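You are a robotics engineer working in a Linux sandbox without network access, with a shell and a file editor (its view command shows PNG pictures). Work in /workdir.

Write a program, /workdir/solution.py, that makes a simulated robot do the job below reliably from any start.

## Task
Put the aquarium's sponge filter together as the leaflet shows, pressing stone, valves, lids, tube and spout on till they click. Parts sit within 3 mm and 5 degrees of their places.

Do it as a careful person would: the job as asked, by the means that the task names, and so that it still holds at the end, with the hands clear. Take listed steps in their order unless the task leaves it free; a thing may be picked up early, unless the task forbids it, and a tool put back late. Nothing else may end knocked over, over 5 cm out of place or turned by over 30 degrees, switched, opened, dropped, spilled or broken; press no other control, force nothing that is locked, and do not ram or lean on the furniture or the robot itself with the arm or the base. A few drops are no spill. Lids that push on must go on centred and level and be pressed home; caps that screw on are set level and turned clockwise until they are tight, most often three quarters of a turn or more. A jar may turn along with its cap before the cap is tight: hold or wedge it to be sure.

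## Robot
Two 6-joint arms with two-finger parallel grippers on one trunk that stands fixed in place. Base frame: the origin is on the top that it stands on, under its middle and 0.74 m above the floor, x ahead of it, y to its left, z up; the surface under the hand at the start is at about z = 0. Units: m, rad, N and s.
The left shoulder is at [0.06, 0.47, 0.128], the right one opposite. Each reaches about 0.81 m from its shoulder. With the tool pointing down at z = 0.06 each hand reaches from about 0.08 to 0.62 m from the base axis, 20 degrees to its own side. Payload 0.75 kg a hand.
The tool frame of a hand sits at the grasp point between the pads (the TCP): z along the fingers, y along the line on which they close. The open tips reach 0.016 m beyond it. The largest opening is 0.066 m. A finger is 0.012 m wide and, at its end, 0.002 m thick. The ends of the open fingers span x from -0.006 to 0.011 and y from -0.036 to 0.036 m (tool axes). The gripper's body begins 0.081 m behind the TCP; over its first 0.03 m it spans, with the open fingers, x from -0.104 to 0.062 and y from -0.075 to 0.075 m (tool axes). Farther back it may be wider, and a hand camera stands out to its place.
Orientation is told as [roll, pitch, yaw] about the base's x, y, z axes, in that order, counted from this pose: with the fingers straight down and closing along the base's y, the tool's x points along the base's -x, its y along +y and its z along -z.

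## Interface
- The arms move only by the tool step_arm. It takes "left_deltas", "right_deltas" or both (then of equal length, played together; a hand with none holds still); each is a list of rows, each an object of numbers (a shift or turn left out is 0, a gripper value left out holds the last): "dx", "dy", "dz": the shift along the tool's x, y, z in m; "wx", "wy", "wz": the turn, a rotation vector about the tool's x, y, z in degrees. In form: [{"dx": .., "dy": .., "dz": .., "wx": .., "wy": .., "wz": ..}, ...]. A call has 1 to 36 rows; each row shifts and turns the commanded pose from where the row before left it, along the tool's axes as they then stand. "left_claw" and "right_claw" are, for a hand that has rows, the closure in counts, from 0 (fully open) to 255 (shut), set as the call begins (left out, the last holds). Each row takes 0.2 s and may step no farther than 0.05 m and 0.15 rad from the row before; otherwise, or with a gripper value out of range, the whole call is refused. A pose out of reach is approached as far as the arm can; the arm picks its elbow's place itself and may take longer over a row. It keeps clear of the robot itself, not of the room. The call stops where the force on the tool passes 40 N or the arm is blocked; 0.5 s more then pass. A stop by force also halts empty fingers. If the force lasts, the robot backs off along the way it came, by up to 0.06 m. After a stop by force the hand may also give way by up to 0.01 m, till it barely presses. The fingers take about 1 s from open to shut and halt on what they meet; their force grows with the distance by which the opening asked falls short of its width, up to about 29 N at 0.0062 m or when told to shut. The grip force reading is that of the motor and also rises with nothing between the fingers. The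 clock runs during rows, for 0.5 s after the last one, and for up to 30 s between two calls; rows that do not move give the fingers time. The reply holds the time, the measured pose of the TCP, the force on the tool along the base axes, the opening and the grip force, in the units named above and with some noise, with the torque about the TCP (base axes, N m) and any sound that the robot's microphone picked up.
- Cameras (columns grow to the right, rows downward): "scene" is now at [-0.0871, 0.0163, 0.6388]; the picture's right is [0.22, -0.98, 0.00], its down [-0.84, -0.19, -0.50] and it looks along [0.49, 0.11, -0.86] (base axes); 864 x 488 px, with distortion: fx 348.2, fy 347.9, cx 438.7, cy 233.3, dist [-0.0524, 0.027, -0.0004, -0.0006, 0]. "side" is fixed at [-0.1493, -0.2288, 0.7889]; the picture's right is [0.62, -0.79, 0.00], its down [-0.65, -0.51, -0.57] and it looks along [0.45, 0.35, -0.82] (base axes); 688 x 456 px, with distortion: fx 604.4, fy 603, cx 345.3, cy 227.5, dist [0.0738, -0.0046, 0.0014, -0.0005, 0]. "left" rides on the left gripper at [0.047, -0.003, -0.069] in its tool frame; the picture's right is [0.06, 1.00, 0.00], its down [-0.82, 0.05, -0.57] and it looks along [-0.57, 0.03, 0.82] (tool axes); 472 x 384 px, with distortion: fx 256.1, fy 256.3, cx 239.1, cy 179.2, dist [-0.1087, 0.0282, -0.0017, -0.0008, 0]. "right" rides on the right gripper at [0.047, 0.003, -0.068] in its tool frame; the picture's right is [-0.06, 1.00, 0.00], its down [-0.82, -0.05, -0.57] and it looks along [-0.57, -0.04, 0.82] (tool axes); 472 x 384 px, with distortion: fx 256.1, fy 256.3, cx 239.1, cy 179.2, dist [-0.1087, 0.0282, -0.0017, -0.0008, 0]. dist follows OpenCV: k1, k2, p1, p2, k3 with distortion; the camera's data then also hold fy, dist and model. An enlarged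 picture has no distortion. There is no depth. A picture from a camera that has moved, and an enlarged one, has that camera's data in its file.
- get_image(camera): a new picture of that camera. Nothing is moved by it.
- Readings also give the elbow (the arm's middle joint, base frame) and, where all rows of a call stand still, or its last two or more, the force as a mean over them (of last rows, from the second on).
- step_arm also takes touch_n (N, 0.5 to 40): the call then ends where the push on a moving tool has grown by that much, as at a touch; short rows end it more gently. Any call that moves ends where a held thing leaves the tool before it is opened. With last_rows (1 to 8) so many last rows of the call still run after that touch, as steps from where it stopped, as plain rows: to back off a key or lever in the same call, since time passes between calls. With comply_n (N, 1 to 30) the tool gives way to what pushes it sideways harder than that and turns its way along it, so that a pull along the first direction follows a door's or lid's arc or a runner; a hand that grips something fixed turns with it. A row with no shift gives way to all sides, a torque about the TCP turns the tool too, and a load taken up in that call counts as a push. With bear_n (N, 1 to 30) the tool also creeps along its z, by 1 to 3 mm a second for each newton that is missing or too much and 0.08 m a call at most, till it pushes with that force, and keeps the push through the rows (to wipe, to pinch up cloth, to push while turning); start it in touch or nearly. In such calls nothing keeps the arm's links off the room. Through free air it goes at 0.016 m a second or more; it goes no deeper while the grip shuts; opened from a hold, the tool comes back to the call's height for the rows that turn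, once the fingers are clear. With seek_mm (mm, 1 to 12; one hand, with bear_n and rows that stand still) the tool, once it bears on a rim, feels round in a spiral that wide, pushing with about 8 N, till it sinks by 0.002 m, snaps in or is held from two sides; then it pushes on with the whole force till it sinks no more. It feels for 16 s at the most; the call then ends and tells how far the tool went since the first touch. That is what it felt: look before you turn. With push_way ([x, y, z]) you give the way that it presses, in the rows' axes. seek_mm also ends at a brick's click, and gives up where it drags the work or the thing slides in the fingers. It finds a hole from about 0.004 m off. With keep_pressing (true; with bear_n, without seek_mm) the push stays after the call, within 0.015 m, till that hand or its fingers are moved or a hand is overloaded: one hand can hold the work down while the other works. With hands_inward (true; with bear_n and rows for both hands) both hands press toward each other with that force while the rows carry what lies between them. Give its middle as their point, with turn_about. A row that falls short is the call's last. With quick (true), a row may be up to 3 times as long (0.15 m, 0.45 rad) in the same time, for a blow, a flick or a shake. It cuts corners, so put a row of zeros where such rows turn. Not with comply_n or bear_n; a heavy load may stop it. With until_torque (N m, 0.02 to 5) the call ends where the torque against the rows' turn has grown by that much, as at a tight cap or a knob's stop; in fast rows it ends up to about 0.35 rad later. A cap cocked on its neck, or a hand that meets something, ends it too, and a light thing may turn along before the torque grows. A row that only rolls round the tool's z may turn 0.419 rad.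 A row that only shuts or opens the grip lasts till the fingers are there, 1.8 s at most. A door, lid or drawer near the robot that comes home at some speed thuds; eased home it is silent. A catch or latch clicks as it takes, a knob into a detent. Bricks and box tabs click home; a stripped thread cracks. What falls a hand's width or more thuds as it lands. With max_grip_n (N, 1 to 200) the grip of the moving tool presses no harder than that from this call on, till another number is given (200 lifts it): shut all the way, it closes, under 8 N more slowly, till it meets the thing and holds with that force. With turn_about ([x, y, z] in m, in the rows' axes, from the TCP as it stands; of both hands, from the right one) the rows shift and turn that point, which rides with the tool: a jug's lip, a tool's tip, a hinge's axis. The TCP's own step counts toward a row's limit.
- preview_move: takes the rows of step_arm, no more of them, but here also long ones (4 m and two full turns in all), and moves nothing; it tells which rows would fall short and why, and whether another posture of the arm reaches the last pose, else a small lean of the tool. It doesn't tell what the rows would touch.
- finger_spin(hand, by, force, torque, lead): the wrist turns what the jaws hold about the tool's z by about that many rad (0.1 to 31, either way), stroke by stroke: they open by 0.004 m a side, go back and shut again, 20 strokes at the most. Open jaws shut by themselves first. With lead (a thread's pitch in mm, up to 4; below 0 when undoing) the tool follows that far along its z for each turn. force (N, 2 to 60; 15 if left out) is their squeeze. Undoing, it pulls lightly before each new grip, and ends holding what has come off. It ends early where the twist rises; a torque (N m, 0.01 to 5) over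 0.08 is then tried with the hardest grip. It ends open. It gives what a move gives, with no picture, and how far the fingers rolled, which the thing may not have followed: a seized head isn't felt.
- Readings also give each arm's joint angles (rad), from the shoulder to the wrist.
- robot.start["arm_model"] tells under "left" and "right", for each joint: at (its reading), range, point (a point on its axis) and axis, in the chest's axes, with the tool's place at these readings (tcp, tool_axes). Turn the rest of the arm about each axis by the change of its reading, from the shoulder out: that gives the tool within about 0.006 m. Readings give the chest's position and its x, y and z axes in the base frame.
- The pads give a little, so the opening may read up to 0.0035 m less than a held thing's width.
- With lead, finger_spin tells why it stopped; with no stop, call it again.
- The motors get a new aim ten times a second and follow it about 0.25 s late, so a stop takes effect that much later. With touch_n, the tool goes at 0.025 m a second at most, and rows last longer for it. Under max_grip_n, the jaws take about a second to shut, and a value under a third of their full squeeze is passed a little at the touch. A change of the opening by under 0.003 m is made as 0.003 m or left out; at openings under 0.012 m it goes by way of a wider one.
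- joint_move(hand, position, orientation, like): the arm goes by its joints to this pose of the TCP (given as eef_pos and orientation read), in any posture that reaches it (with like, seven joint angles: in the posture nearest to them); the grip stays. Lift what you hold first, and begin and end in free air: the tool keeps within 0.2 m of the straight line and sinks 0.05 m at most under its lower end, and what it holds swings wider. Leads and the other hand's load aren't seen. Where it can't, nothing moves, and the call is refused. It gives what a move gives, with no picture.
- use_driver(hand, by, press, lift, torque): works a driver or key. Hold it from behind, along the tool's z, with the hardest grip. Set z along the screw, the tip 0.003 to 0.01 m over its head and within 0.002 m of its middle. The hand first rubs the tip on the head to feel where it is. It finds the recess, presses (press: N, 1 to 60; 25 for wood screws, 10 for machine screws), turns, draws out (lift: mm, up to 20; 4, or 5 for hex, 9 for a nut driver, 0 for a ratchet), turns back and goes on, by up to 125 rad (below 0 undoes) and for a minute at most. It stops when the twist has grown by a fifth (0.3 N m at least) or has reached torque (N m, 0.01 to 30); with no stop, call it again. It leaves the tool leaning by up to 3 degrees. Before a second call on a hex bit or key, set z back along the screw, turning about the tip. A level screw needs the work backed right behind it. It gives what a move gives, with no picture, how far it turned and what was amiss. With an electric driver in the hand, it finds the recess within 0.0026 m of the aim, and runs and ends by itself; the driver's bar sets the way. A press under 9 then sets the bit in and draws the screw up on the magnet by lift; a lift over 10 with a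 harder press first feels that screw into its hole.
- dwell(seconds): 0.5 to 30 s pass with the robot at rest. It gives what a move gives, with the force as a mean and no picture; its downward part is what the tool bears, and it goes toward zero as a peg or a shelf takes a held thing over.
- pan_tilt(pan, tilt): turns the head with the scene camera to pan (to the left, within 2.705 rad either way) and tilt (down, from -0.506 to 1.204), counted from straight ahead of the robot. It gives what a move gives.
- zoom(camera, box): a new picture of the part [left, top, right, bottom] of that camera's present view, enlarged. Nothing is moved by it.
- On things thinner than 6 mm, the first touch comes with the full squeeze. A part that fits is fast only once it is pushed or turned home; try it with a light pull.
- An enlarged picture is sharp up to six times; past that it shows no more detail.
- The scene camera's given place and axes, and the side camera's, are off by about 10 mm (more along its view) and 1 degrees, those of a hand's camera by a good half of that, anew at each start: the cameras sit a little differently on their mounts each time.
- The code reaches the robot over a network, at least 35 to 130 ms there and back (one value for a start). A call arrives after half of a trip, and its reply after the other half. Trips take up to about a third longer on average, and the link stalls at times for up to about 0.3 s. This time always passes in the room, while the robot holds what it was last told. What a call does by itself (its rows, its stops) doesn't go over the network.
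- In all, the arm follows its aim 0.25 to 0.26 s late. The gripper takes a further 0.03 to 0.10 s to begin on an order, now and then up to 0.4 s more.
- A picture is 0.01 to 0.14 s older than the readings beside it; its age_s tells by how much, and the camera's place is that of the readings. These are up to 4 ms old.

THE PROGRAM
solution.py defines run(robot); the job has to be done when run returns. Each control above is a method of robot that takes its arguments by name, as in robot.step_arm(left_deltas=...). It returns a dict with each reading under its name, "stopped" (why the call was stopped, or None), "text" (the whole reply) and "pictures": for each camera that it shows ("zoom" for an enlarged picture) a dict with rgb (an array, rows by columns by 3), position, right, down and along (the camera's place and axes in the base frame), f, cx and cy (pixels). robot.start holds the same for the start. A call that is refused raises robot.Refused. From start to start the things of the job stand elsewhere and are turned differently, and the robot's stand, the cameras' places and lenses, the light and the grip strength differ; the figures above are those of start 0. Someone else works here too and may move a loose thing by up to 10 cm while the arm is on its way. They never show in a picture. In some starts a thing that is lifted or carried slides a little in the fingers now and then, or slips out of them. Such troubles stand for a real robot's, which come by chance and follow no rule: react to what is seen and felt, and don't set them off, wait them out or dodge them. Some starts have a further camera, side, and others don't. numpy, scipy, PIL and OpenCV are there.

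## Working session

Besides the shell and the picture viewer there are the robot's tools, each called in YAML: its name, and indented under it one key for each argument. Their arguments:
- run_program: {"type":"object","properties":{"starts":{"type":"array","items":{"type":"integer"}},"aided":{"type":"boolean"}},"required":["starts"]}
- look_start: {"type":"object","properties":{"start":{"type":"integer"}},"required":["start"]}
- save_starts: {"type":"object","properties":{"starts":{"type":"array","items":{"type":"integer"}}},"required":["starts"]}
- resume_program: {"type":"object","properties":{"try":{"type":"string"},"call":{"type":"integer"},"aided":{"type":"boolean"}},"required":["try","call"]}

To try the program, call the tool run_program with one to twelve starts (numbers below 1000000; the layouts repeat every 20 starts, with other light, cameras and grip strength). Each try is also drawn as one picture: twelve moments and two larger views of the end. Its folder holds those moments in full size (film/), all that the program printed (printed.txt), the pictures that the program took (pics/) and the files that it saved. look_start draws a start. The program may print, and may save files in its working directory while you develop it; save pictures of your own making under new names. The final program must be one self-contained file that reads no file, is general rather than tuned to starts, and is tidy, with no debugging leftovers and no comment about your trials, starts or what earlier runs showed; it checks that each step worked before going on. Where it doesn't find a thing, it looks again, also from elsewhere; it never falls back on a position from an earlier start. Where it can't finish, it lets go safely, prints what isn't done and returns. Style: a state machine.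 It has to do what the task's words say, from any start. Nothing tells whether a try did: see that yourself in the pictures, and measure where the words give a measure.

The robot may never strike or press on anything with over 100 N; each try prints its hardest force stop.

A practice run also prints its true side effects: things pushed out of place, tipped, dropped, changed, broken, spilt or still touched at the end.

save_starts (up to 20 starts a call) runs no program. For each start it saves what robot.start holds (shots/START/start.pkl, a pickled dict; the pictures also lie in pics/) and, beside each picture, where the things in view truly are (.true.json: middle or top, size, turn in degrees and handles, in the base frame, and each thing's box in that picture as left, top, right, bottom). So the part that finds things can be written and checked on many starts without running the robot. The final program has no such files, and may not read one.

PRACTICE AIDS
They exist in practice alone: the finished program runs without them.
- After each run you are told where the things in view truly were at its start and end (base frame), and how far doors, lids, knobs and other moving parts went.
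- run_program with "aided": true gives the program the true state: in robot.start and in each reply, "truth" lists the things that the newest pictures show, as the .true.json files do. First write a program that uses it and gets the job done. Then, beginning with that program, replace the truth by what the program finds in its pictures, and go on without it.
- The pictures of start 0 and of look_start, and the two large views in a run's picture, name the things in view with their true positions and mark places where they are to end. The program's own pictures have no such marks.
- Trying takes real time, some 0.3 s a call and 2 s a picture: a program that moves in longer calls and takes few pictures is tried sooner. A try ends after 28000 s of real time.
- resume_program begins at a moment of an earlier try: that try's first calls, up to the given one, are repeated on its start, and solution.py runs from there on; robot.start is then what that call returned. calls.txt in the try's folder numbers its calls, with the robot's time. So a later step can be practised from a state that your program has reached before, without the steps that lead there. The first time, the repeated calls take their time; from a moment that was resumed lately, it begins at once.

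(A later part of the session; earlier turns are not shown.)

```bash
cd /workdir; cat > /tmp/a.py <<'E'
import pickle, json, numpy as np
d=pickle.load(open('shots/0/start.pkl','rb'))
for k,v in d.items():
    if k=='pictures':
        for c,p in v.items(): print(c,{kk:(vv if kk!='rgb' else vv.shape) for kk,vv in p.items()})
    else: print(k,':',v)
for s in range(20):
    d=pickle.load(open(f'shots/{s}/start.pkl','rb'))
    print('----',s,list(d['pictures']), d['left_eef_pos'], d['right_eef_pos'], d.get('head pan, tilt'))
    t=json.load(open(f'shots/{s}/pics/000_scene.true.json'))
    for th in t['things']:
        print('  %-22s'%th['name'],th['centre'],th['size'],th['yaw'],th['tilt'], [k for k in th if k not in('name','centre','size','yaw','tilt','foot_top_z','box')])
E
python3 /tmp/a.py
```

```text
stopped : None
text : t: 0.0
left_eef_pos: [0.3384, 0.0975, 0.2129]
left_orientation: [0.017, 0.014, -0.007]
left_ft_force: [-0.3, 0.2, -0.6]
left_wrist_torque: [-0.02, -0.04, 0.01]
left_finger_gap: 0.0659
left_finger_force: 0.1
left_joint angles: [0.929, 0.398, 0.0, 1.068, 0.002, 1.698, 0.92]
left_elbow: [0.163, 0.333, 0.3809]
right_eef_pos: [0.3163, -0.1563, 0.2588]
right_orientation: [-0.014, 0.014, 0.007]
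right_ft_force: [0.2, 0.1, -0.1]
right_wrist_torque: [-0.05, 0.0, 0.0]
right_finger_gap: 0.0659
right_finger_force: 0.1
right_joint angles: [0.885, 0.182, 0.0, 1.234, 0.002, 1.747, 0.878]
right_elbow: [0.1308, -0.3831, 0.412]
chest position: [0.0, 0.0, 0.1281]
chest axes: [[1.0, -0.0004, 0.0], [0.0004, 1.0, 0.0], [0.0, 0.0, 1.0]]
head pan, tilt: [0.22, 1.042]
t : 0.0
left_eef_pos : [0.3384, 0.0975, 0.2129]
left_orientation : [0.017, 0.014, -0.007]
left_ft_force : [-0.3, 0.2, -0.6]
left_wrist_torque : [-0.02, -0.04, 0.01]
left_finger_gap : 0.0659
left_finger_force : 0.1
left_joint angles : [0.929, 0.398, 0.0, 1.068, 0.002, 1.698, 0.92]
left_elbow : [0.163, 0.333, 0.3809]
right_eef_pos : [0.3163, -0.1563, 0.2588]
right_orientation : [-0.014, 0.014, 0.007]
right_ft_force : [0.2, 0.1, -0.1]
right_wrist_torque : [-0.05, 0.0, 0.0]
right_finger_gap : 0.0659
right_finger_force : 0.1
right_joint angles : [0.885, 0.182, 0.0, 1.234, 0.002, 1.747, 0.878]
right_elbow : [0.1308, -0.3831, 0.412]
chest position : [0.0, 0.0, 0.1281]
chest axes : [[1.0, -0.0004, 0.0], [0.0004, 1.0, 0.0], [0.0, 0.0, 1.0]]
head pan, tilt : [0.22, 1.042]
scene {'position': array([-0.0871,  0.0163,  0.6388]), 'right': array([ 0.2179, -0.976 ,  0.    ]), 'down': array([-0.8425, -0.1881, -0.5047]), 'along': array([ 0.4926,  0.11  , -0.8633]), 'f': 348.2, 'cx': 438.7, 'cy': 233.3, 'fy': 347.9, 'dist': array([-0.0524,  0.027 , -0.0004, -0.0006,  0.    ]), 'model': 'radial', 'age_s': 0.118, 'rgb': (488, 864, 3)}
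right {'position': array([ 0.27  , -0.1531,  0.3287]), 'right': array([ 0.0541,  0.9985, -0.0153]), 'down': array([ 0.8251, -0.036 ,  0.5638]), 'along': array([ 0.5623, -0.0431, -0.8257]), 'f': 256.1, 'cx': 239.1, 'cy': 179.2, 'fy': 256.3, 'dist': array([-0.1087,  0.0282, -0.0017, -0.0008,  0.    ]), 'model': 'radial', 'age_s': 0.101, 'rgb': (384, 472, 3)}
left {'position': array([0.2927, 0.0931, 0.2809]), 'right': array([-0.0514,  0.9985,  0.0191]), 'down': array([0.8249, 0.0317, 0.5645]), 'along': array([ 0.563 ,  0.0448, -0.8252]), 'f': 256.1, 'cx': 239.1, 'cy': 179.2, 'fy': 256.3, 'dist': array([-0.1087,  0.0282, -0.0017, -0.0008,  0.    ]), 'model': 'radial', 'age_s': 0.104, 'rgb': (384, 472, 3)}
side {'position': array([-0.1493, -0.2288,  0.7889]), 'right': array([ 0.619 , -0.7854,  0.    ]), 'down': array([-0.6457, -0.509 , -0.5692]), 'along': array([ 0.447 ,  0.3523, -0.8222]), 'f': 604.4, 'cx': 345.3, 'cy': 227.5, 'fy': 603.0, 'dist': array([ 0.0738, -0.0046,  0.0014, -0.0005,  0.    ]), 'model': 'radial', 'age_s': 0.121, 'rgb': (456, 688, 3)}
arm_model : {'left': {'at': [0.92834, 0.39828, 0.0, 1.06849, 0.00105, 1.69803, 0.92014], 'range': [[-3.05433, 3.05433], [-1.81514, 1.22173], [0.0, 0.0], [0.03491, 3.10669], [-3.05433, 3.05433], [-1.8326, 2.19911], [-3.05433, 3.05433]], 'point': [[0.06, 0.47, -0.048], [0.06, 0.47, 0.0], [0.06, 0.47, 0.0], [0.1626, 0.3329, 0.2534], [0.2818, 0.1736, 0.2742], [0.3414, 0.094, 0.2846], [0.3399, 0.0959, 0.1799]], 'axis': [[0.0, 0.0, -1.0], [0.8006, 0.5992, 0.0], [0.0, 0.0, 0.0], [0.8006, 0.5992, 0.0], [-0.596, 0.7963, -0.1038], [0.8007, 0.5991, -0.001], [0.0148, -0.018, 0.9997]], 'slides': [False, False, False, False, False, False, False], 'tcp': [0.3385, 0.0976, 0.0849], 'tool_axes': [[-0.9999, 0.0073, 0.0141], [0.0076, 0.9998,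 0.0179], [-0.014, 0.018, -0.9997]]}, 'right': {'at': [0.88471, 0.18221, 0.0, 1.23412, 0.00227, 1.74638, 0.8772], 'range': [[-3.05433, 3.05433], [-1.81514, 1.22173], [0.0, 0.0], [0.03491, 3.10669], [-3.05433, 3.05433], [-1.8326, 2.19911], [-3.05433, 3.05433]], 'point': [[0.06, -0.47, -0.048], [0.06, -0.47, 0.0], [0.06, -0.47, 0.0], [0.1315, -0.3826, 0.2843], [0.2567, -0.2297, 0.3151], [0.3193, -0.1533, 0.3304], [0.3178, -0.1548, 0.2257]], 'axis': [[0.0, 0.0, 1.0], [-0.7737, 0.6335, 0.0], [0.0, 0.0, 0.0], [-0.7737, 0.6335, 0.0], [0.626, 0.7645, 0.1539], [-0.774, 0.6332, 0.0023], [-0.0151, -0.0148, -0.9998]], 'slides': [False, False, False, False, False, False, False], 'tcp': [0.3164, -0.1562, 0.1307], 'tool_axes': [[-0.9999, -0.0069, 0.0144], [-0.0071, 0.9999, -0.0147], [-0.0143, -0.0148, -0.9998]]}}
---- 0 ['scene', 'right', 'left', 'side'] [0.3384, 0.0975, 0.2129] [0.3163, -0.1563, 0.2588] [0.22, 1.042]
  weighted filter foot   [0.22, 0.1, 0.019] [0.18, 0.09, 0.038] -10.0 0 []
  ceramic block          [0.374, 0.174, 0.018] [0.039, 0.039, 0.036] 22.0 0 []
  black coarse sponge    [0.362, 0.347, 0.037] [0.052, 0.052, 0.065] -90.0 0 []
  ceramic block          [0.306, -0.028, 0.022] [0.039, 0.039, 0.036] -86.0 0 []
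  blue fine sponge       [0.366, -0.075, 0.037] [0.052, 0.052, 0.065] -86.0 0 []
  strainer lid           [0.312, 0.413, 0.052] [0.052, 0.052, 0.095] -90.0 0 []
  strainer lid           [0.32, -0.144, 0.052] [0.052, 0.052, 0.095] -86.0 0 []
  air stone              [0.24, 0.417, 0.019] [0.014, 0.014, 0.03] -90.0 0 []
  lift tube              [0.242, -0.05, 0.074] [0.024, 0.024, 0.14] -86.0 0 []
  outlet spout           [0.239, -0.131, 0.028] [0.03, 0.047, 0.048] -86.0 0 []
  air valve              [0.237, 0.355, 0.021] [0.013, 0.018, 0.034] -90.0 0 []
  check valve            [0.24, 0.293, 0.023] [0.013, 0.013, 0.037] -90.0 0 []
  rinsing tray           [0.305, -0.086, 0.011] [0.2, 0.2, 0.022] -86.0 0 []
  filter leaflet         [0.635, 0.16, 0.133] [0.42, 0.193, 0.265] -93.0 0 []
  small parts tray       [0.3, 0.355, 0.006] [0.2, 0.2, 0.012] -90.0 0 []
---- 1 ['scene', 'right', 'left', 'side'] [0.3046, 0.1803, 0.2662] [0.3317, -0.1162, 0.2135] [0.375, 1.045]
  weighted filter foot   [0.25, 0.181, 0.019] [0.18, 0.09, 0.038] -133.0 0 []
  ceramic block          [0.399, 0.185, 0.018] [0.039, 0.039, 0.036] -134.0 0 []
  black coarse sponge    [0.305, 0.384, 0.037] [0.052, 0.052, 0.065] -117.0 0 []
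  ceramic block          [0.305, 0.008, 0.022] [0.039, 0.039, 0.036] -91.0 0 []
  blue fine sponge       [0.362, -0.043, 0.037] [0.052, 0.052, 0.065] -91.0 0 []
  strainer lid           [0.312, 0.463, 0.052] [0.052, 0.052, 0.095] -90.0 0 []
  strainer lid           [0.311, -0.108, 0.052] [0.052, 0.052, 0.095] -91.0 0 []
  air stone              [0.24, 0.467, 0.019] [0.014, 0.014, 0.03] -90.0 0 []
  lift tube              [0.24, -0.009, 0.074] [0.024, 0.024, 0.14] -91.0 0 []
  outlet spout           [0.231, -0.089, 0.028] [0.03, 0.047, 0.048] -91.0 0 []
  air valve              [0.237, 0.405, 0.021] [0.013, 0.018, 0.034] -90.0 0 []
  check valve            [0.24, 0.343, 0.023] [0.013, 0.013, 0.037] -90.0 0 []
  rinsing tray           [0.3, -0.05, 0.011] [0.2, 0.2, 0.022] -91.0 0 []
  small parts tray       [0.3, 0.405, 0.006] [0.2, 0.2, 0.012] -90.0 0 []
  filter leaflet         [0.634, 0.214, 0.133] [0.42, 0.193, 0.265] -94.0 0 []
---- 2 ['scene', 'right', 'left', 'side'] [0.2871, 0.0156, 0.2124] [0.3446, -0.3573, 0.3148] [0.044, 1.112]
  weighted filter foot   [0.187, 0.067, 0.019] [0.18, 0.09, 0.038] -78.0 0 []
  ceramic block          [0.363, 0.067, 0.018] [0.039, 0.039, 0.036] 136.0 0 []
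  black coarse sponge    [0.312, 0.297, 0.037] [0.052, 0.052, 0.065] -90.0 0 []
  ceramic block          [0.261, -0.09, 0.022] [0.039, 0.039, 0.036] -90.0 0 []
  blue fine sponge       [0.318, -0.14, 0.037] [0.052, 0.052, 0.065] -90.0 0 []
  strainer lid           [0.262, 0.363, 0.052] [0.052, 0.052, 0.095] -90.0 0 []
  strainer lid           [0.268, -0.206, 0.052] [0.052, 0.052, 0.095] -90.0 0 []
  air stone              [0.19, 0.367, 0.019] [0.014, 0.014, 0.03] -90.0 0 []
  lift tube              [0.196, -0.108, 0.074] [0.024, 0.024, 0.14] -90.0 0 []
  outlet spout           [0.187, -0.188, 0.028] [0.03, 0.047, 0.048] -90.0 0 []
  air valve              [0.187, 0.305, 0.021] [0.013, 0.018, 0.034] -90.0 0 []
  check valve            [0.19, 0.243, 0.023] [0.013, 0.013, 0.037] -90.0 0 []
  rinsing tray           [0.256, -0.148, 0.011] [0.2, 0.2, 0.022] -90.0 0 []
  filter leaflet         [0.553, 0.205, 0.133] [0.42, 0.193, 0.265] -83.0 0 []
  small parts tray       [0.25, 0.305, 0.006] [0.2, 0.2, 0.012] -90.0 0 []
---- 3 ['scene', 'right', 'left', 'side'] [0.3406, 0.0892, 0.2125] [0.3038, -0.1799, 0.2584] [0.25, 1.096]
  weighted filter foot   [0.264, 0.083, 0.019] [0.18, 0.09, 0.038] -41.0 0 []
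  ceramic block          [0.284, 0.243, 0.022] [0.039, 0.039, 0.036] -94.0 0 []
  black coarse sponge    [0.344, 0.289, 0.037] [0.052, 0.052, 0.065] -94.0 0 []
  ceramic block          [0.305, -0.087, 0.022] [0.039, 0.039, 0.036] -90.0 0 []
  blue fine sponge       [0.362, -0.137, 0.037] [0.052, 0.052, 0.065] -90.0 0 []
  strainer lid           [0.298, 0.358, 0.052] [0.052, 0.052, 0.095] -94.0 0 []
  strainer lid           [0.312, -0.203, 0.052] [0.052, 0.052, 0.095] -90.0 0 []
  air stone              [0.227, 0.367, 0.019] [0.014, 0.014, 0.03] -94.0 0 []
  lift tube              [0.24, -0.105, 0.074] [0.024, 0.024, 0.14] -90.0 0 []
  outlet spout           [0.231, -0.185, 0.028] [0.03, 0.047, 0.048] -90.0 0 []
  air valve              [0.22, 0.305, 0.021] [0.013, 0.018, 0.034] -94.0 0 []
  check valve            [0.219, 0.243, 0.023] [0.013, 0.013, 0.037] -94.0 0 []
  rinsing tray           [0.3, -0.145, 0.011] [0.2, 0.2, 0.022] -90.0 0 []
  filter leaflet         [0.585, 0.052, 0.133] [0.42, 0.193, 0.265] -104.0 0 []
  small parts tray       [0.283, 0.301, 0.006] [0.2, 0.2, 0.012] -94.0 0 []
---- 4 ['scene', 'right', 'left', 'side'] [0.3205, 0.1508, 0.2747] [0.3203, -0.1456, 0.2136] [0.218, 1.009]
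  weighted filter foot   [0.259, 0.134, 0.019] [0.18, 0.09, 0.038] 100.0 0 []
  ceramic block          [0.413, 0.123, 0.018] [0.039, 0.039, 0.036] 121.0 0 []
  black coarse sponge    [0.355, 0.339, 0.037] [0.052, 0.052, 0.065] -90.0 0 []
  ceramic block          [0.309, -0.025, 0.022] [0.039, 0.039, 0.036] -89.0 0 []
  blue fine sponge       [0.366, -0.074, 0.037] [0.052, 0.052, 0.065] -89.0 0 []
  strainer lid           [0.305, 0.405, 0.052] [0.052, 0.052, 0.095] -90.0 0 []
  strainer lid           [0.317, -0.141, 0.052] [0.052, 0.052, 0.095] -89.0 0 []
  air stone              [0.233, 0.409, 0.019] [0.014, 0.014, 0.03] -90.0 0 []
  lift tube              [0.244, -0.044, 0.074] [0.024, 0.024, 0.14] -89.0 0 []
  outlet spout           [0.237, -0.124, 0.028] [0.03, 0.047, 0.048] -89.0 0 []
  air valve              [0.23, 0.347, 0.021] [0.013, 0.018, 0.034] -90.0 0 []
  check valve            [0.233, 0.285, 0.023] [0.013, 0.013, 0.037] -90.0 0 []
  rinsing tray           [0.305, -0.083, 0.011] [0.2, 0.2, 0.022] -89.0 0 []
  small parts tray       [0.293, 0.347, 0.006] [0.2, 0.2, 0.012] -90.0 0 []
  filter leaflet         [0.622, 0.139, 0.133] [0.42, 0.193, 0.265] -90.0 0 []
---- 5 ['scene', 'right', 'left', 'side'] [0.3387, 0.0984, 0.2129] [0.3584, -0.2129, 0.2145] [0.232, 0.845]
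  weighted filter foot   [0.26, 0.132, 0.019] [0.18, 0.09, 0.038] 52.0 0 []
  ceramic block          [0.4, 0.175, 0.018] [0.039, 0.039, 0.036] 126.0 0 []
  black coarse sponge    [0.362, 0.347, 0.037] [0.052, 0.052, 0.065] -90.0 0 []
  ceramic block          [0.305, -0.037, 0.022] [0.039, 0.039, 0.036] -90.0 0 []
  blue fine sponge       [0.362, -0.087, 0.037] [0.052, 0.052, 0.065] -90.0 0 []
  strainer lid           [0.312, 0.413, 0.052] [0.052, 0.052, 0.095] -90.0 0 []
  strainer lid           [0.312, -0.153, 0.052] [0.052, 0.052, 0.095] -90.0 0 []
  air stone              [0.24, 0.417, 0.019] [0.014, 0.014, 0.03] -90.0 0 []
  lift tube              [0.24, -0.055, 0.074] [0.024, 0.024, 0.14] -90.0 0 []
  outlet spout           [0.231, -0.135, 0.028] [0.03, 0.047, 0.048] -90.0 0 []
  air valve              [0.237, 0.355, 0.021] [0.013, 0.018, 0.034] -90.0 0 []
  check valve            [0.24, 0.293, 0.023] [0.013, 0.013, 0.037] -90.0 0 []
  rinsing tray           [0.3, -0.095, 0.011] [0.2, 0.2, 0.022] -90.0 0 []
  filter leaflet         [0.58, 0.053, 0.133] [0.42, 0.193, 0.265] -96.0 0 []
  small parts tray       [0.3, 0.355, 0.006] [0.2, 0.2, 0.012] -90.0 0 []
---- 6 ['scene', 'right', 'left', 'side'] [0.3488, 0.0452, 0.2117] [0.3851, -0.3238, 0.2472] [0.182, 1.065]
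  weighted filter foot   [0.202, 0.064, 0.019] [0.18, 0.09, 0.038] 16.0 0 []
  ceramic block          [0.255, 0.197, 0.022] [0.039, 0.039, 0.036] -90.0 0 []
  black coarse sponge    [0.312, 0.247, 0.037] [0.052, 0.052, 0.065] -90.0 0 []
  ceramic block          [0.265, -0.109, 0.022] [0.039, 0.039, 0.036] -93.0 0 []
  blue fine sponge       [0.319, -0.162, 0.037] [0.052, 0.052, 0.065] -93.0 0 []
  strainer lid           [0.262, 0.313, 0.052] [0.052, 0.052, 0.095] -90.0 0 []
  strainer lid           [0.265, -0.226, 0.052] [0.052, 0.052, 0.095] -93.0 0 []
  air stone              [0.19, 0.317, 0.019] [0.014, 0.014, 0.03] -90.0 0 []
  lift tube              [0.199, -0.124, 0.074] [0.024, 0.024, 0.14] -93.0 0 []
  outlet spout           [0.186, -0.203, 0.028] [0.03, 0.047, 0.048] -93.0 0 []
  air valve              [0.187, 0.255, 0.021] [0.013, 0.018, 0.034] -90.0 0 []
  check valve            [0.19, 0.193, 0.023] [0.013, 0.013, 0.037] -90.0 0 []
  filter leaflet         [0.59, -0.041, 0.133] [0.42, 0.193, 0.265] -91.0 0 []
  rinsing tray           [0.256, -0.167, 0.011] [0.2, 0.2, 0.022] -93.0 0 []
  small parts tray       [0.25, 0.255, 0.006] [0.2, 0.2, 0.012] -90.0 0 []
---- 7 ['scene', 'right', 'left', 'side'] [0.3314, 0.1232, 0.2602] [0.3356, -0.1046, 0.2134] [0.593, 1.136]
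  weighted filter foot   [0.221, 0.133, 0.019] [0.18, 0.09, 0.038] -162.0 0 []
  ceramic block          [0.365, 0.173, 0.018] [0.039, 0.039, 0.036] 125.0 0 []
  black coarse sponge    [0.341, 0.322, 0.037] [0.052, 0.052, 0.065] -106.0 0 []
  ceramic block          [0.307, -0.002, 0.022] [0.039, 0.039, 0.036] -91.0 0 []
  blue fine sponge       [0.363, -0.053, 0.037] [0.052, 0.052, 0.065] -91.0 0 []
  strainer lid           [0.293, 0.408, 0.052] [0.052, 0.052, 0.095] -87.0 0 []
  strainer lid           [0.312, -0.119, 0.052] [0.052, 0.052, 0.095] -91.0 0 []
  air stone              [0.221, 0.408, 0.019] [0.014, 0.014, 0.03] -87.0 0 []
  lift tube              [0.241, -0.019, 0.074] [0.024, 0.024, 0.14] -91.0 0 []
  outlet spout           [0.231, -0.099, 0.028] [0.03, 0.047, 0.048] -91.0 0 []
  air valve              [0.221, 0.346, 0.021] [0.013, 0.018, 0.034] -87.0 0 []
  check valve            [0.227, 0.284, 0.023] [0.013, 0.013, 0.037] -87.0 0 []
  rinsing tray           [0.301, -0.06, 0.011] [0.2, 0.2, 0.022] -91.0 0 []
  filter leaflet         [0.592, 0.065, 0.133] [0.42, 0.193, 0.265] -90.0 0 []
  small parts tray       [0.284, 0.349, 0.006] [0.2, 0.2, 0.012] -87.0 0 []
---- 8 ['scene', 'right', 'left', 'side'] [0.3298, 0.1242, 0.2129] [0.3076, -0.1736, 0.2354] [0.421, 0.951]
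  weighted filter foot   [0.293, 0.105, 0.019] [0.18, 0.09, 0.038] -1.0 0 []
< truncated lines 177-182 >
...ner lid           [0.31, -0.142, 0.052] [0.052, 0.052, 0.095] -93.0 0 []
  air stone              [0.24, 0.409, 0.019] [0.014, 0.014, 0.03] -93.0 0 []
  lift tube              [0.243, -0.041, 0.074] [0.024, 0.024, 0.14] -93.0 0 []
  outlet spout           [0.23, -0.12, 0.028] [0.03, 0.047, 0.048] -93.0 0 []
  air valve              [0.234, 0.347, 0.021] [0.013, 0.018, 0.034] -93.0 0 []
  check valve            [0.234, 0.285, 0.023] [0.013, 0.013, 0.037] -93.0 0 []
  rinsing tray           [0.301, -0.084, 0.011] [0.2, 0.2, 0.022] -93.0 0 []
  filter leaflet         [0.599, 0.087, 0.133] [0.42, 0.193, 0.265] -90.0 0 []
  small parts tray       [0.297, 0.345, 0.006] [0.2, 0.2, 0.012] -93.0 0 []
---- 9 ['scene', 'right', 'left', 'side'] [0.3233, 0.1427, 0.2137] [0.3281, -0.1281, 0.244] [0.26, 1.061]
  weighted filter foot   [0.223, 0.124, 0.019] [0.18, 0.09, 0.038] 41.0 0 []
  ceramic block          [0.412, 0.143, 0.018] [0.039, 0.039, 0.036] -26.0 0 []
  black coarse sponge    [0.308, 0.317, 0.037] [0.052, 0.052, 0.065] 145.0 0 []
  ceramic block          [0.311, -0.028, 0.022] [0.039, 0.039, 0.036] -91.0 0 []
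  blue fine sponge       [0.367, -0.079, 0.037] [0.052, 0.052, 0.065] -91.0 0 []
  strainer lid           [0.304, 0.405, 0.052] [0.052, 0.052, 0.095] -95.0 0 []
  strainer lid           [0.316, -0.144, 0.052] [0.052, 0.052, 0.095] -91.0 0 []
  air stone              [0.233, 0.416, 0.019] [0.014, 0.014, 0.03] -95.0 0 []
  lift tube              [0.246, -0.045, 0.074] [0.024, 0.024, 0.14] -91.0 0 []
  outlet spout           [0.236, -0.125, 0.028] [0.03, 0.047, 0.048] -91.0 0 []
  air valve              [0.225, 0.355, 0.021] [0.013, 0.018, 0.034] -95.0 0 []
  check valve            [0.221, 0.293, 0.023] [0.013, 0.013, 0.037] -95.0 0 []
  rinsing tray           [0.305, -0.086, 0.011] [0.2, 0.2, 0.022] -91.0 0 []
  small parts tray       [0.287, 0.349, 0.006] [0.2, 0.2, 0.012] -95.0 0 []
  filter leaflet         [0.618, 0.068, 0.133] [0.42, 0.193, 0.265] -92.0 0 []
---- 10 ['scene', 'right', 'left', 'side'] [0.2857, 0.041, 0.261] [0.3985, -0.2727, 0.2147] [0.424, 1.077]
  weighted filter foot   [0.26, 0.061, 0.019] [0.18, 0.09, 0.038] 88.0 0 []
  ceramic block          [0.378, 0.078, 0.018] [0.039, 0.039, 0.036] 18.0 0 []
  black coarse sponge    [0.359, 0.277, 0.037] [0.052, 0.052, 0.065] -96.0 0 []
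  ceramic block          [0.305, -0.087, 0.022] [0.039, 0.039, 0.036] -90.0 0 []
  blue fine sponge       [0.362, -0.137, 0.037] [0.052, 0.052, 0.065] -90.0 0 []
  strainer lid           [0.316, 0.348, 0.052] [0.052, 0.052, 0.095] -96.0 0 []
  strainer lid           [0.312, -0.203, 0.052] [0.052, 0.052, 0.095] -90.0 0 []
  air stone              [0.244, 0.359, 0.019] [0.014, 0.014, 0.03] -96.0 0 []
  lift tube              [0.24, -0.105, 0.074] [0.024, 0.024, 0.14] -90.0 0 []
  outlet spout           [0.231, -0.185, 0.028] [0.03, 0.047, 0.048] -90.0 0 []
  air valve              [0.235, 0.298, 0.021] [0.013, 0.018, 0.034] -96.0 0 []
  check valve            [0.232, 0.236, 0.023] [0.013, 0.013, 0.037] -96.0 0 []
  rinsing tray           [0.3, -0.145, 0.011] [0.2, 0.2, 0.022] -90.0 0 []
  small parts tray       [0.298, 0.291, 0.006] [0.2, 0.2, 0.012] -96.0 0 []
  filter leaflet         [0.6, 0.082, 0.133] [0.42, 0.193, 0.265] -82.0 0 []
---- 11 ['scene', 'right', 'left', 'side'] [0.3395, 0.0937, 0.213] [0.3089, -0.1708, 0.2492] [0.22, 1.094]
  weighted filter foot   [0.242, 0.105, 0.019] [0.18, 0.09, 0.038] -158.0 0 []
  ceramic block          [0.295, 0.292, 0.022] [0.039, 0.039, 0.036] -90.0 0 []
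  black coarse sponge    [0.352, 0.342, 0.037] [0.052, 0.052, 0.065] -90.0 0 []
  ceramic block          [0.305, -0.037, 0.022] [0.039, 0.039, 0.036] -90.0 0 []
  blue fine sponge       [0.362, -0.087, 0.037] [0.052, 0.052, 0.065] -90.0 0 []
  strainer lid           [0.303, 0.408, 0.052] [0.052, 0.052, 0.095] -90.0 0 []
  strainer lid           [0.312, -0.153, 0.052] [0.052, 0.052, 0.095] -90.0 0 []
  air stone              [0.231, 0.413, 0.019] [0.014, 0.014, 0.03] -90.0 0 []
  lift tube              [0.24, -0.055, 0.074] [0.024, 0.024, 0.14] -90.0 0 []
  outlet spout           [0.231, -0.135, 0.028] [0.03, 0.047, 0.048] -90.0 0 []
  air valve              [0.228, 0.351, 0.021] [0.013, 0.018, 0.034] -90.0 0 []
  check valve            [0.23, 0.289, 0.023] [0.013, 0.013, 0.037] -90.0 0 []
  rinsing tray           [0.3, -0.095, 0.011] [0.2, 0.2, 0.022] -90.0 0 []
  filter leaflet         [0.597, 0.201, 0.133] [0.42, 0.193, 0.265] -76.0 0 []
  small parts tray       [0.291, 0.351, 0.006] [0.2, 0.2, 0.012] -90.0 0 []
---- 12 ['scene', 'right', 'left', 'side'] [0.3498, 0.0413, 0.2116] [0.3353, -0.25, 0.2736] [0.382, 0.963]
  weighted filter foot   [0.17, 0.06, 0.019] [0.18, 0.09, 0.038] -4.0 0 []
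  ceramic block          [0.35, 0.078, 0.018] [0.039, 0.039, 0.036] -91.0 0 []
  black coarse sponge    [0.312, 0.297, 0.037] [0.052, 0.052, 0.065] -90.0 0 []
  ceramic block          [0.255, -0.087, 0.022] [0.039, 0.039, 0.036] -90.0 0 []
  blue fine sponge       [0.312, -0.137, 0.037] [0.052, 0.052, 0.065] -90.0 0 []
  strainer lid           [0.262, 0.363, 0.052] [0.052, 0.052, 0.095] -90.0 0 []
  strainer lid           [0.262, -0.203, 0.052] [0.052, 0.052, 0.095] -90.0 0 []
  air stone              [0.19, 0.367, 0.019] [0.014, 0.014, 0.03] -90.0 0 []
  lift tube              [0.19, -0.105, 0.074] [0.024, 0.024, 0.14] -90.0 0 []
  outlet spout           [0.181, -0.185, 0.028] [0.03, 0.047, 0.048] -90.0 0 []
  air valve              [0.187, 0.305, 0.021] [0.013, 0.018, 0.034] -90.0 0 []
  check valve            [0.19, 0.243, 0.023] [0.013, 0.013, 0.037] -90.0 0 []
  filter leaflet         [0.564, 0.122, 0.133] [0.42, 0.193, 0.265] -95.0 0 []
  rinsing tray           [0.25, -0.145, 0.011] [0.2, 0.2, 0.022] -90.0 0 []
  small parts tray       [0.25, 0.305, 0.006] [0.2, 0.2, 0.012] -90.0 0 []
---- 13 ['scene', 'right', 'left', 'side'] [0.3331, 0.1177, 0.2525] [0.3674, -0.1973, 0.214] [0.002, 0.941]
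  weighted filter foot   [0.247, 0.132, 0.019] [0.18, 0.09, 0.038] -152.0 0 []
  ceramic block          [0.392, 0.138, 0.018] [0.039, 0.039, 0.036] -58.0 0 []
  black coarse sponge    [0.341, 0.329, 0.037] [0.052, 0.052, 0.065] -99.0 0 []
  ceramic block          [0.305, -0.037, 0.022] [0.039, 0.039, 0.036] -90.0 0 []
  blue fine sponge       [0.362, -0.087, 0.037] [0.052, 0.052, 0.065] -90.0 0 []
  strainer lid           [0.303, 0.402, 0.052] [0.052, 0.052, 0.095] -99.0 0 []
  strainer lid           [0.312, -0.153, 0.052] [0.052, 0.052, 0.095] -90.0 0 []
  air stone              [0.232, 0.418, 0.019] [0.014, 0.014, 0.03] -99.0 0 []
  lift tube              [0.24, -0.055, 0.074] [0.024, 0.024, 0.14] -90.0 0 []
  outlet spout           [0.231, -0.135, 0.028] [0.03, 0.047, 0.048] -90.0 0 []
  air valve              [0.219, 0.357, 0.021] [0.013, 0.018, 0.034] -99.0 0 []
  check valve            [0.212, 0.295, 0.023] [0.013, 0.013, 0.037] -99.0 0 []
  rinsing tray           [0.3, -0.095, 0.011] [0.2, 0.2, 0.022] -90.0 0 []
  filter leaflet         [0.615, 0.221, 0.133] [0.42, 0.193, 0.265] -82.0 0 []
  small parts tray       [0.281, 0.347, 0.006] [0.2, 0.2, 0.012] -99.0 0 []
---- 14 ['scene', 'right', 'left', 'side'] [0.3376, 0.1007, 0.2131] [0.3168, -0.1551, 0.2383] [0.218, 1.038]
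  weighted filter foot   [0.319, 0.085, 0.019] [0.18, 0.09, 0.038] 174.0 0 []
  ceramic block          [0.366, 0.19, 0.018] [0.039, 0.039, 0.036] 120.0 0 []
  black coarse sponge    [0.346, 0.332, 0.037] [0.052, 0.052, 0.065] 61.0 0 []
  ceramic block          [0.305, -0.037, 0.022] [0.039, 0.039, 0.036] -90.0 0 []
  blue fine sponge       [0.362, -0.087, 0.037] [0.052, 0.052, 0.065] -90.0 0 []
  strainer lid           [0.312, 0.413, 0.052] [0.052, 0.052, 0.095] -90.0 0 []
  strainer lid           [0.312, -0.153, 0.052] [0.052, 0.052, 0.095] -90.0 0 []
  air stone              [0.24, 0.417, 0.019] [0.014, 0.014, 0.03] -90.0 0 []
  lift tube              [0.24, -0.055, 0.074] [0.024, 0.024, 0.14] -90.0 0 []
  outlet spout           [0.231, -0.135, 0.028] [0.03, 0.047, 0.048] -90.0 0 []
  air valve              [0.237, 0.355, 0.021] [0.013, 0.018, 0.034] -90.0 0 []
  check valve            [0.24, 0.293, 0.023] [0.013, 0.013, 0.037] -90.0 0 []
  rinsing tray           [0.3, -0.095, 0.011] [0.2, 0.2, 0.022] -90.0 0 []
  filter leaflet         [0.627, 0.002, 0.133] [0.42, 0.193, 0.265] -85.0 0 []
  small parts tray       [0.3, 0.355, 0.006] [0.2, 0.2, 0.012] -90.0 0 []
---- 15 ['scene', 'right', 'left', 'side'] [0.3334, 0.1185, 0.2613] [0.3053, -0.1767, 0.2371] [0.239, 0.908]
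  weighted filter foot   [0.342, 0.1, 0.019] [0.18, 0.09, 0.038] 13.0 0 []
  ceramic block          [0.305, 0.297, 0.022] [0.039, 0.039, 0.036] -90.0 0 []
  black coarse sponge    [0.362, 0.347, 0.037] [0.052, 0.052, 0.065] -90.0 0 []
  ceramic block          [0.305, -0.037, 0.022] [0.039, 0.039, 0.036] -90.0 0 []
  blue fine sponge       [0.362, -0.087, 0.037] [0.052, 0.052, 0.065] -90.0 0 []
  strainer lid           [0.312, 0.413, 0.052] [0.052, 0.052, 0.095] -90.0 0 []
  strainer lid           [0.312, -0.153, 0.052] [0.052, 0.052, 0.095] -90.0 0 []
  air stone              [0.24, 0.417, 0.019] [0.014, 0.014, 0.03] -90.0 0 []
  lift tube              [0.24, -0.055, 0.074] [0.024, 0.024, 0.14] -90.0 0 []
  outlet spout           [0.231, -0.135, 0.028] [0.03, 0.047, 0.048] -90.0 0 []
  air valve              [0.237, 0.355, 0.021] [0.013, 0.018, 0.034] -90.0 0 []
  check valve            [0.24, 0.293, 0.023] [0.013, 0.013, 0.037] -90.0 0 []
  rinsing tray           [0.3, -0.095, 0.011] [0.2, 0.2, 0.022] -90.0 0 []
  filter leaflet         [0.574, 0.049, 0.133] [0.42, 0.193, 0.265] -84.0 0 []
  small parts tray       [0.3, 0.355, 0.006] [0.2, 0.2, 0.012] -90.0 0 []
---- 16 ['scene', 'right', 'left', 'side'] [0.332, 0.1175, 0.2128] [0.3235, -0.1387, 0.2137] [0.183, 1.101]
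  weighted filter foot   [0.191, 0.172, 0.019] [0.18, 0.09, 0.038] -178.0 0 []
  ceramic block          [0.289, 0.292, 0.022] [0.039, 0.039, 0.036] -92.0 0 []
  black coarse sponge    [0.347, 0.34, 0.037] [0.052, 0.052, 0.065] -92.0 0 []
  ceramic block          [0.307, -0.043, 0.022] [0.039, 0.039, 0.036] -91.0 0 []
  blue fine sponge       [0.363, -0.094, 0.037] [0.052, 0.052, 0.065] -91.0 0 []
  strainer lid           [0.299, 0.407, 0.052] [0.052, 0.052, 0.095] -92.0 0 []
  strainer lid           [0.312, -0.159, 0.052] [0.052, 0.052, 0.095] -91.0 0 []
  air stone              [0.227, 0.413, 0.019] [0.014, 0.014, 0.03] -92.0 0 []
  lift tube              [0.242, -0.06, 0.074] [0.024, 0.024, 0.14] -91.0 0 []
  outlet spout           [0.232, -0.14, 0.028] [0.03, 0.047, 0.048] -91.0 0 []
  air valve              [0.222, 0.352, 0.021] [0.013, 0.018, 0.034] -92.0 0 []
  check valve            [0.223, 0.289, 0.023] [0.013, 0.013, 0.037] -92.0 0 []
  rinsing tray           [0.301, -0.101, 0.011] [0.2, 0.2, 0.022] -91.0 0 []
  small parts tray       [0.285, 0.35, 0.006] [0.2, 0.2, 0.012] -92.0 0 []
  filter leaflet         [0.641, 0.048, 0.133] [0.42, 0.193, 0.265] -91.0 0 []
---- 17 ['scene', 'right', 'left', 'side'] [0.3296, 0.1257, 0.2135] [0.3185, -0.1515, 0.2144] [0.363, 0.885]
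  weighted filter foot   [0.239, 0.102, 0.019] [0.18, 0.09, 0.038] -19.0 0 []
  ceramic block          [0.405, 0.164, 0.018] [0.039, 0.039, 0.036] 145.0 0 []
  black coarse sponge    [0.278, 0.317, 0.037] [0.052, 0.052, 0.065] 114.0 0 []
  ceramic block          [0.308, -0.032, 0.022] [0.039, 0.039, 0.036] -93.0 0 []
  blue fine sponge       [0.362, -0.086, 0.037] [0.052, 0.052, 0.065] -93.0 0 []
  strainer lid           [0.294, 0.398, 0.052] [0.052, 0.052, 0.095] -94.0 0 []
  strainer lid           [0.308, -0.149, 0.052] [0.052, 0.052, 0.095] -93.0 0 []
  air stone              [0.222, 0.408, 0.019] [0.014, 0.014, 0.03] -94.0 0 []
  lift tube              [0.242, -0.047, 0.074] [0.024, 0.024, 0.14] -93.0 0 []
  outlet spout           [0.228, -0.126, 0.028] [0.03, 0.047, 0.048] -93.0 0 []
  air valve              [0.215, 0.346, 0.021] [0.013, 0.018, 0.034] -94.0 0 []
  check valve            [0.213, 0.284, 0.023] [0.013, 0.013, 0.037] -94.0 0 []
  rinsing tray           [0.299, -0.09, 0.011] [0.2, 0.2, 0.022] -93.0 0 []
  filter leaflet         [0.592, 0.199, 0.133] [0.42, 0.193, 0.265] -98.0 0 []
  small parts tray       [0.278, 0.342, 0.006] [0.2, 0.2, 0.012] -94.0 0 []
---- 18 ['scene', 'right', 'left', 'side'] [0.3319, 0.1186, 0.2133] [0.3657, -0.1999, 0.2145] [0.037, 1.093]
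  weighted filter foot   [0.278, 0.122, 0.019] [0.18, 0.09, 0.038] 6.0 0 []
  ceramic block          [0.428, 0.18, 0.018] [0.039, 0.039, 0.036] -151.0 0 []
  black coarse sponge    [0.362, 0.347, 0.037] [0.052, 0.052, 0.065] -90.0 0 []
  ceramic block          [0.312, -0.021, 0.022] [0.039, 0.039, 0.036] -93.0 0 []
  blue fine sponge       [0.367, -0.074, 0.037] [0.052, 0.052, 0.065] -93.0 0 []
  strainer lid           [0.312, 0.413, 0.052] [0.052, 0.052, 0.095] -90.0 0 []
  strainer lid           [0.314, -0.137, 0.052] [0.052, 0.052, 0.095] -93.0 0 []
  air stone              [0.24, 0.417, 0.019] [0.014, 0.014, 0.03] -90.0 0 []
  lift tube              [0.246, -0.036, 0.074] [0.024, 0.024, 0.14] -93.0 0 []
  outlet spout           [0.234, -0.116, 0.028] [0.03, 0.047, 0.048] -93.0 0 []
  air valve              [0.237, 0.355, 0.021] [0.013, 0.018, 0.034] -90.0 0 []
  check valve            [0.24, 0.293, 0.023] [0.013, 0.013, 0.037] -90.0 0 []
  rinsing tray           [0.304, -0.079, 0.011] [0.2, 0.2, 0.022] -93.0 0 []
  filter leaflet         [0.601, 0.17, 0.133] [0.42, 0.193, 0.265] -91.0 0 []
  small parts tray       [0.3, 0.355, 0.006] [0.2, 0.2, 0.012] -90.0 0 []
---- 19 ['scene', 'right', 'left', 'side'] [0.3498, 0.0391, 0.2117] [0.2935, -0.1976, 0.2912] [-0.065, 0.836]
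  weighted filter foot   [0.323, 0.081, 0.019] [0.18, 0.09, 0.038] -91.0 0 []
  ceramic block          [0.418, 0.102, 0.018] [0.039, 0.039, 0.036] -52.0 0 []
  black coarse sponge    [0.344, 0.251, 0.037] [0.052, 0.052, 0.065] 10.0 0 []
  ceramic block          [0.305, -0.087, 0.022] [0.039, 0.039, 0.036] -90.0 0 []
  blue fine sponge       [0.362, -0.137, 0.037] [0.052, 0.052, 0.065] -90.0 0 []
  strainer lid           [0.312, 0.363, 0.052] [0.052, 0.052, 0.095] -90.0 0 []
  strainer lid           [0.312, -0.203, 0.052] [0.052, 0.052, 0.095] -90.0 0 []
  air stone              [0.24, 0.367, 0.019] [0.014, 0.014, 0.03] -90.0 0 []
  lift tube              [0.24, -0.105, 0.074] [0.024, 0.024, 0.14] -90.0 0 []
  outlet spout           [0.231, -0.185, 0.028] [0.03, 0.047, 0.048] -90.0 0 []
  air valve              [0.237, 0.305, 0.021] [0.013, 0.018, 0.034] -90.0 0 []
  check valve            [0.24, 0.243, 0.023] [0.013, 0.013, 0.037] -90.0 0 []
  rinsing tray           [0.3, -0.145, 0.011] [0.2, 0.2, 0.022] -90.0 0 []
  filter leaflet         [0.616, 0.016, 0.133] [0.42, 0.193, 0.265] -86.0 0 []
  small parts tray       [0.3, 0.305, 0.006] [0.2, 0.2, 0.012] -90.0 0 []
```

```bash
cd /workdir; cat > solution.py <<'E'
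import numpy as np, cv2
from scipy.spatial.transform import Rotation as Rot
R0=np.diag([-1.,1,-1])
def pose(r,h):
    return np.array(r[h+'_eef_pos']), Rot.from_euler('xyz',r[h+'_orientation']).as_matrix()@R0
def rows(p0,Ra,p1,Rb,step=0.04):
    rv=Rot.from_matrix(Ra.T@Rb).as_rotvec()
    n=int(max(1,np.ceil(np.linalg.norm(p1-p0)/step),np.ceil(np.linalg.norm(rv)/0.14)))
    out=[];R=Ra
    for i in range(n):
        d=R.T@(p1-p0)/n; w=np.degrees(rv/n)
        out.append(dict(dx=d[0],dy=d[1],dz=d[2],wx=w[0],wy=w[1],wz=w[2]))
        R=R@Rot.from_rotvec(rv/n).as_matrix()
    return [{k:float(v) for k,v in o.items()} for o in out]
def run(robot):
    r=robot.start
    for h,tp in (('left',[0.3,0.5,0.3]),('right',[0.3,-0.4,0.3])):
        p,R=pose(r,h)
        r=robot.step_arm(**{h+'_deltas':rows(p,R,np.array(tp),R0)})
        print(r['text']); print(list(r), list(r.get('pictures',{})))
    r=robot.pan_tilt(pan=0.2,tilt=0.7)
    print(r['text'], list(r['pictures']))
    r=robot.get_image(camera='scene')
    print(r['text'])
    p=r['pictures']['scene']
    def proj(X):
        d=np.array(X)-p['position']; z=d@p['along']
        return p['cx']+p['f']*(d@p['right'])/z, p['cy']+p['f']*(d@p['down'])/z
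    u,v=proj([0.635,0.16,0.133])
    r=robot.zoom(camera='scene',box=[int(u-110),int(v-80),int(u+110),int(v+80)])
    print(r['text'],{k:(v if k!='rgb' else v.shape) for k,v in r['pictures']['zoom'].items()})
    for du in(-1,0):
        for dv in(-1,0):
            r=robot.zoom(camera='scene',box=[int(u+du*100),int(v+dv*75),int(u+du*100+100),int(v+dv*75+75)])
            print(r['text'],{k:(v if k!='rgb' else v.shape) for k,v in r['pictures']['zoom'].items()})
    r=robot.pan_tilt(pan=0.3,tilt=1.05)
    r=robot.get_image(camera='scene')
    p=r['pictures']['scene']
    for X in ([0.22,0.1,0.02],[0.3,0.355,0.02],[0.305,-0.086,0.04]):
        u,v=proj(X)
        r=robot.zoom(camera='scene',box=[int(u-70),int(v-55),int(u+70),int(v+55)])
        print(r['text'],{k:(v if k!='rgb' else v.shape) for k,v in r['pictures']['zoom'].items()})
E
```

```text
(no output)
```

run_program:
  starts: [0]
  aided: true

```text
start 0: the program ran to its end; ended at 8 s after 14 calls; force stops 0; side effects: none; picture: runs/002_start0/film.png
truly, at the start (base frame, m): weighted filter foot middle [0.22, 0.1, 0.019], turned -10.0 degrees; ceramic block middle [0.374, 0.174, 0.018], turned 22.0 degrees; black coarse sponge middle [0.362, 0.347, 0.037], turned -90.0 degrees; ceramic block middle [0.306, -0.028, 0.022], turned -86.0 degrees; blue fine sponge middle [0.366, -0.075, 0.037], turned -86.0 degrees; strainer lid middle [0.312, 0.413, 0.052], turned -90.0 degrees; strainer lid middle [0.32, -0.144, 0.052], turned -86.0 degrees; air stone middle [0.24, 0.417, 0.019], turned -90.0 degrees; lift tube middle [0.242, -0.05, 0.074], turned -86.0 degrees; outlet spout middle [0.239, -0.131, 0.028], turned -86.0 degrees; air valve middle [0.237, 0.355, 0.021],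 turned -90.0 degrees; check valve middle [0.24, 0.293, 0.023], turned -90.0 degrees; rinsing tray middle [0.305, -0.086, 0.011], turned -86.0 degrees; filter leaflet middle [0.635, 0.16, 0.133], turned -93.0 degrees; small parts tray middle [0.3, 0.355, 0.006], turned -90.0 degrees
truly, at the end (base frame, m): weighted filter foot middle [0.22, 0.1, 0.019], turned -10.0 degrees; ceramic block middle [0.374, 0.174, 0.018], turned 22.0 degrees; black coarse sponge middle [0.362, 0.347, 0.037], turned -90.0 degrees; ceramic block middle [0.306, -0.028, 0.022], turned -86.0 degrees; blue fine sponge middle [0.366, -0.075, 0.037], turned -86.0 degrees; strainer lid middle [0.312, 0.413, 0.052], turned -90.0 degrees; strainer lid middle [0.32, -0.144, 0.052], turned -86.0 degrees; air stone middle [0.24, 0.417, 0.019], turned -90.0 degrees; lift tube middle [0.242, -0.05, 0.074], turned -86.0 degrees; outlet spout middle [0.239, -0.131, 0.028], turned -86.0 degrees; air valve middle [0.237, 0.355, 0.021], turned -90.0 degrees; check valve middle [0.24, 0.293, 0.023], turned -90.0 degrees; small parts tray middle [0.3, 0.355, 0.006], turned -90.0 degrees; rinsing tray middle [0.305, -0.086, 0.011], turned -86.0 degrees; green soccer jersey middle [0.153, 0.826, 0.032], its own corners (two of the hem, then the upper outer ends) [[0.161, 0.808, 0.021], [0.167, 0.829, 0.001], [0.093, 0.845, 0.001], [0.257, 0.85, 0.007]], the middle of its top edge [0.156, 0.888, 0.001], 19% lying open
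0, 0.0, 1.0]]
head pan, tilt: [0.202, 0.7] []
taken
3.01 times; it has an f, cx and cy of its own {'position': array([-0.0655,  0.0194,  0.6683]), 'right': array([ 0.201 , -0.9796,  0.    ]), 'down': array([-0.6315, -0.1296, -0.7645]), 'along': array([ 0.7489,  0.1536, -0.6447]), 'f': 1048.8, 'cx': 430.7, 'cy': 304.9, 'age_s': 0.114, 'rgb': (486, 864, 3)}
6.42 times; it has an f, cx and cy of its own {'position': array([-0.0655,  0.0194,  0.6683]), 'right': array([ 0.201 , -0.9796,  0.    ]), 'down': array([-0.6315, -0.1295, -0.7645]), 'along': array([ 0.7489,  0.1536, -0.6446]), 'f': 2235.7, 'cx': 753.1, 'cy': 616.7, 'age_s': 0.108, 'rgb': (486, 864, 3)}
6.45 times; it has an f, cx and cy of its own {'position': array([-0.0655,  0.0194,  0.6683]), 'right': array([ 0.201 , -0.9796,  0.    ]), 'down': array([-0.6315, -0.1295, -0.7645]), 'along': array([ 0.7489,  0.1536, -0.6446]), 'f': 2246.0, 'cx': 754.1, 'cy': 131.4, 'age_s': 0.124, 'rgb': (486, 864, 3)}
6.41 times; it has an f, cx and cy of its own {'position': array([-0.0655,  0.0194,  0.6683]), 'right': array([ 0.201 , -0.9796,  0.    ]), 'down': array([-0.6315, -0.1295, -0.7645]), 'along': array([ 0.7489,  0.1536, -0.6446]), 'f': 2233.1, 'cx': 106.9, 'cy': 616.5, 'age_s': 0.107, 'rgb': (486, 864, 3)}
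6.44 times; it has an f, cx and cy of its own {'position': array([-0.0655,  0.0194,  0.6683]), 'right': array([ 0.201 , -0.9796,  0.    ]), 'down': array([-0.6315, -0.1295, -0.7645]), 'along': array([ 0.7489,  0.1536, -0.6446]), 'f': 2243.4, 'cx': 106.0, 'cy': 131.3, 'age_s': 0.124, 'rgb': (486, 864, 3)}
4.40 times; it has an f, cx and cy of its own {'position': array([-0.0893,  0.0218,  0.6382]), 'right': array([ 0.2951, -0.9555,  0.    ]), 'down': array([-0.8288, -0.256 , -0.4975]), 'along': array([ 0.4754,  0.1468, -0.8674]), 'f': 1532.0, 'cx': 399.3, 'cy': 177.8, 'age_s': 0.103, 'rgb': (486, 864, 3)}
4.36 times; it has an f, cx and cy of its own {'position': array([-0.0893,  0.0218,  0.6382]), 'right': array([ 0.2952, -0.9554,  0.    ]), 'down': array([-0.8288, -0.256 , -0.4975]), 'along': array([ 0.4754,  0.1468, -0.8675]), 'f': 1518.9, 'cx': 840.9, 'cy': 447.7, 'age_s': 0.097, 'rgb': (486, 864, 3)}
4.36 times; it has an f, cx and cy of its own {'position': array([-0.0893,  0.0218,  0.6382]), 'right': array([ 0.2952, -0.9554,  0.    ]), 'down': array([-0.8288, -0.256 , -0.4975]), 'along': array([ 0.4753,  0.1468, -0.8675]), 'f': 1516.6, 'cx': -54.3, 'cy': 248.6, 'age_s': 0.123, 'rgb': (486, 864, 3)}
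```

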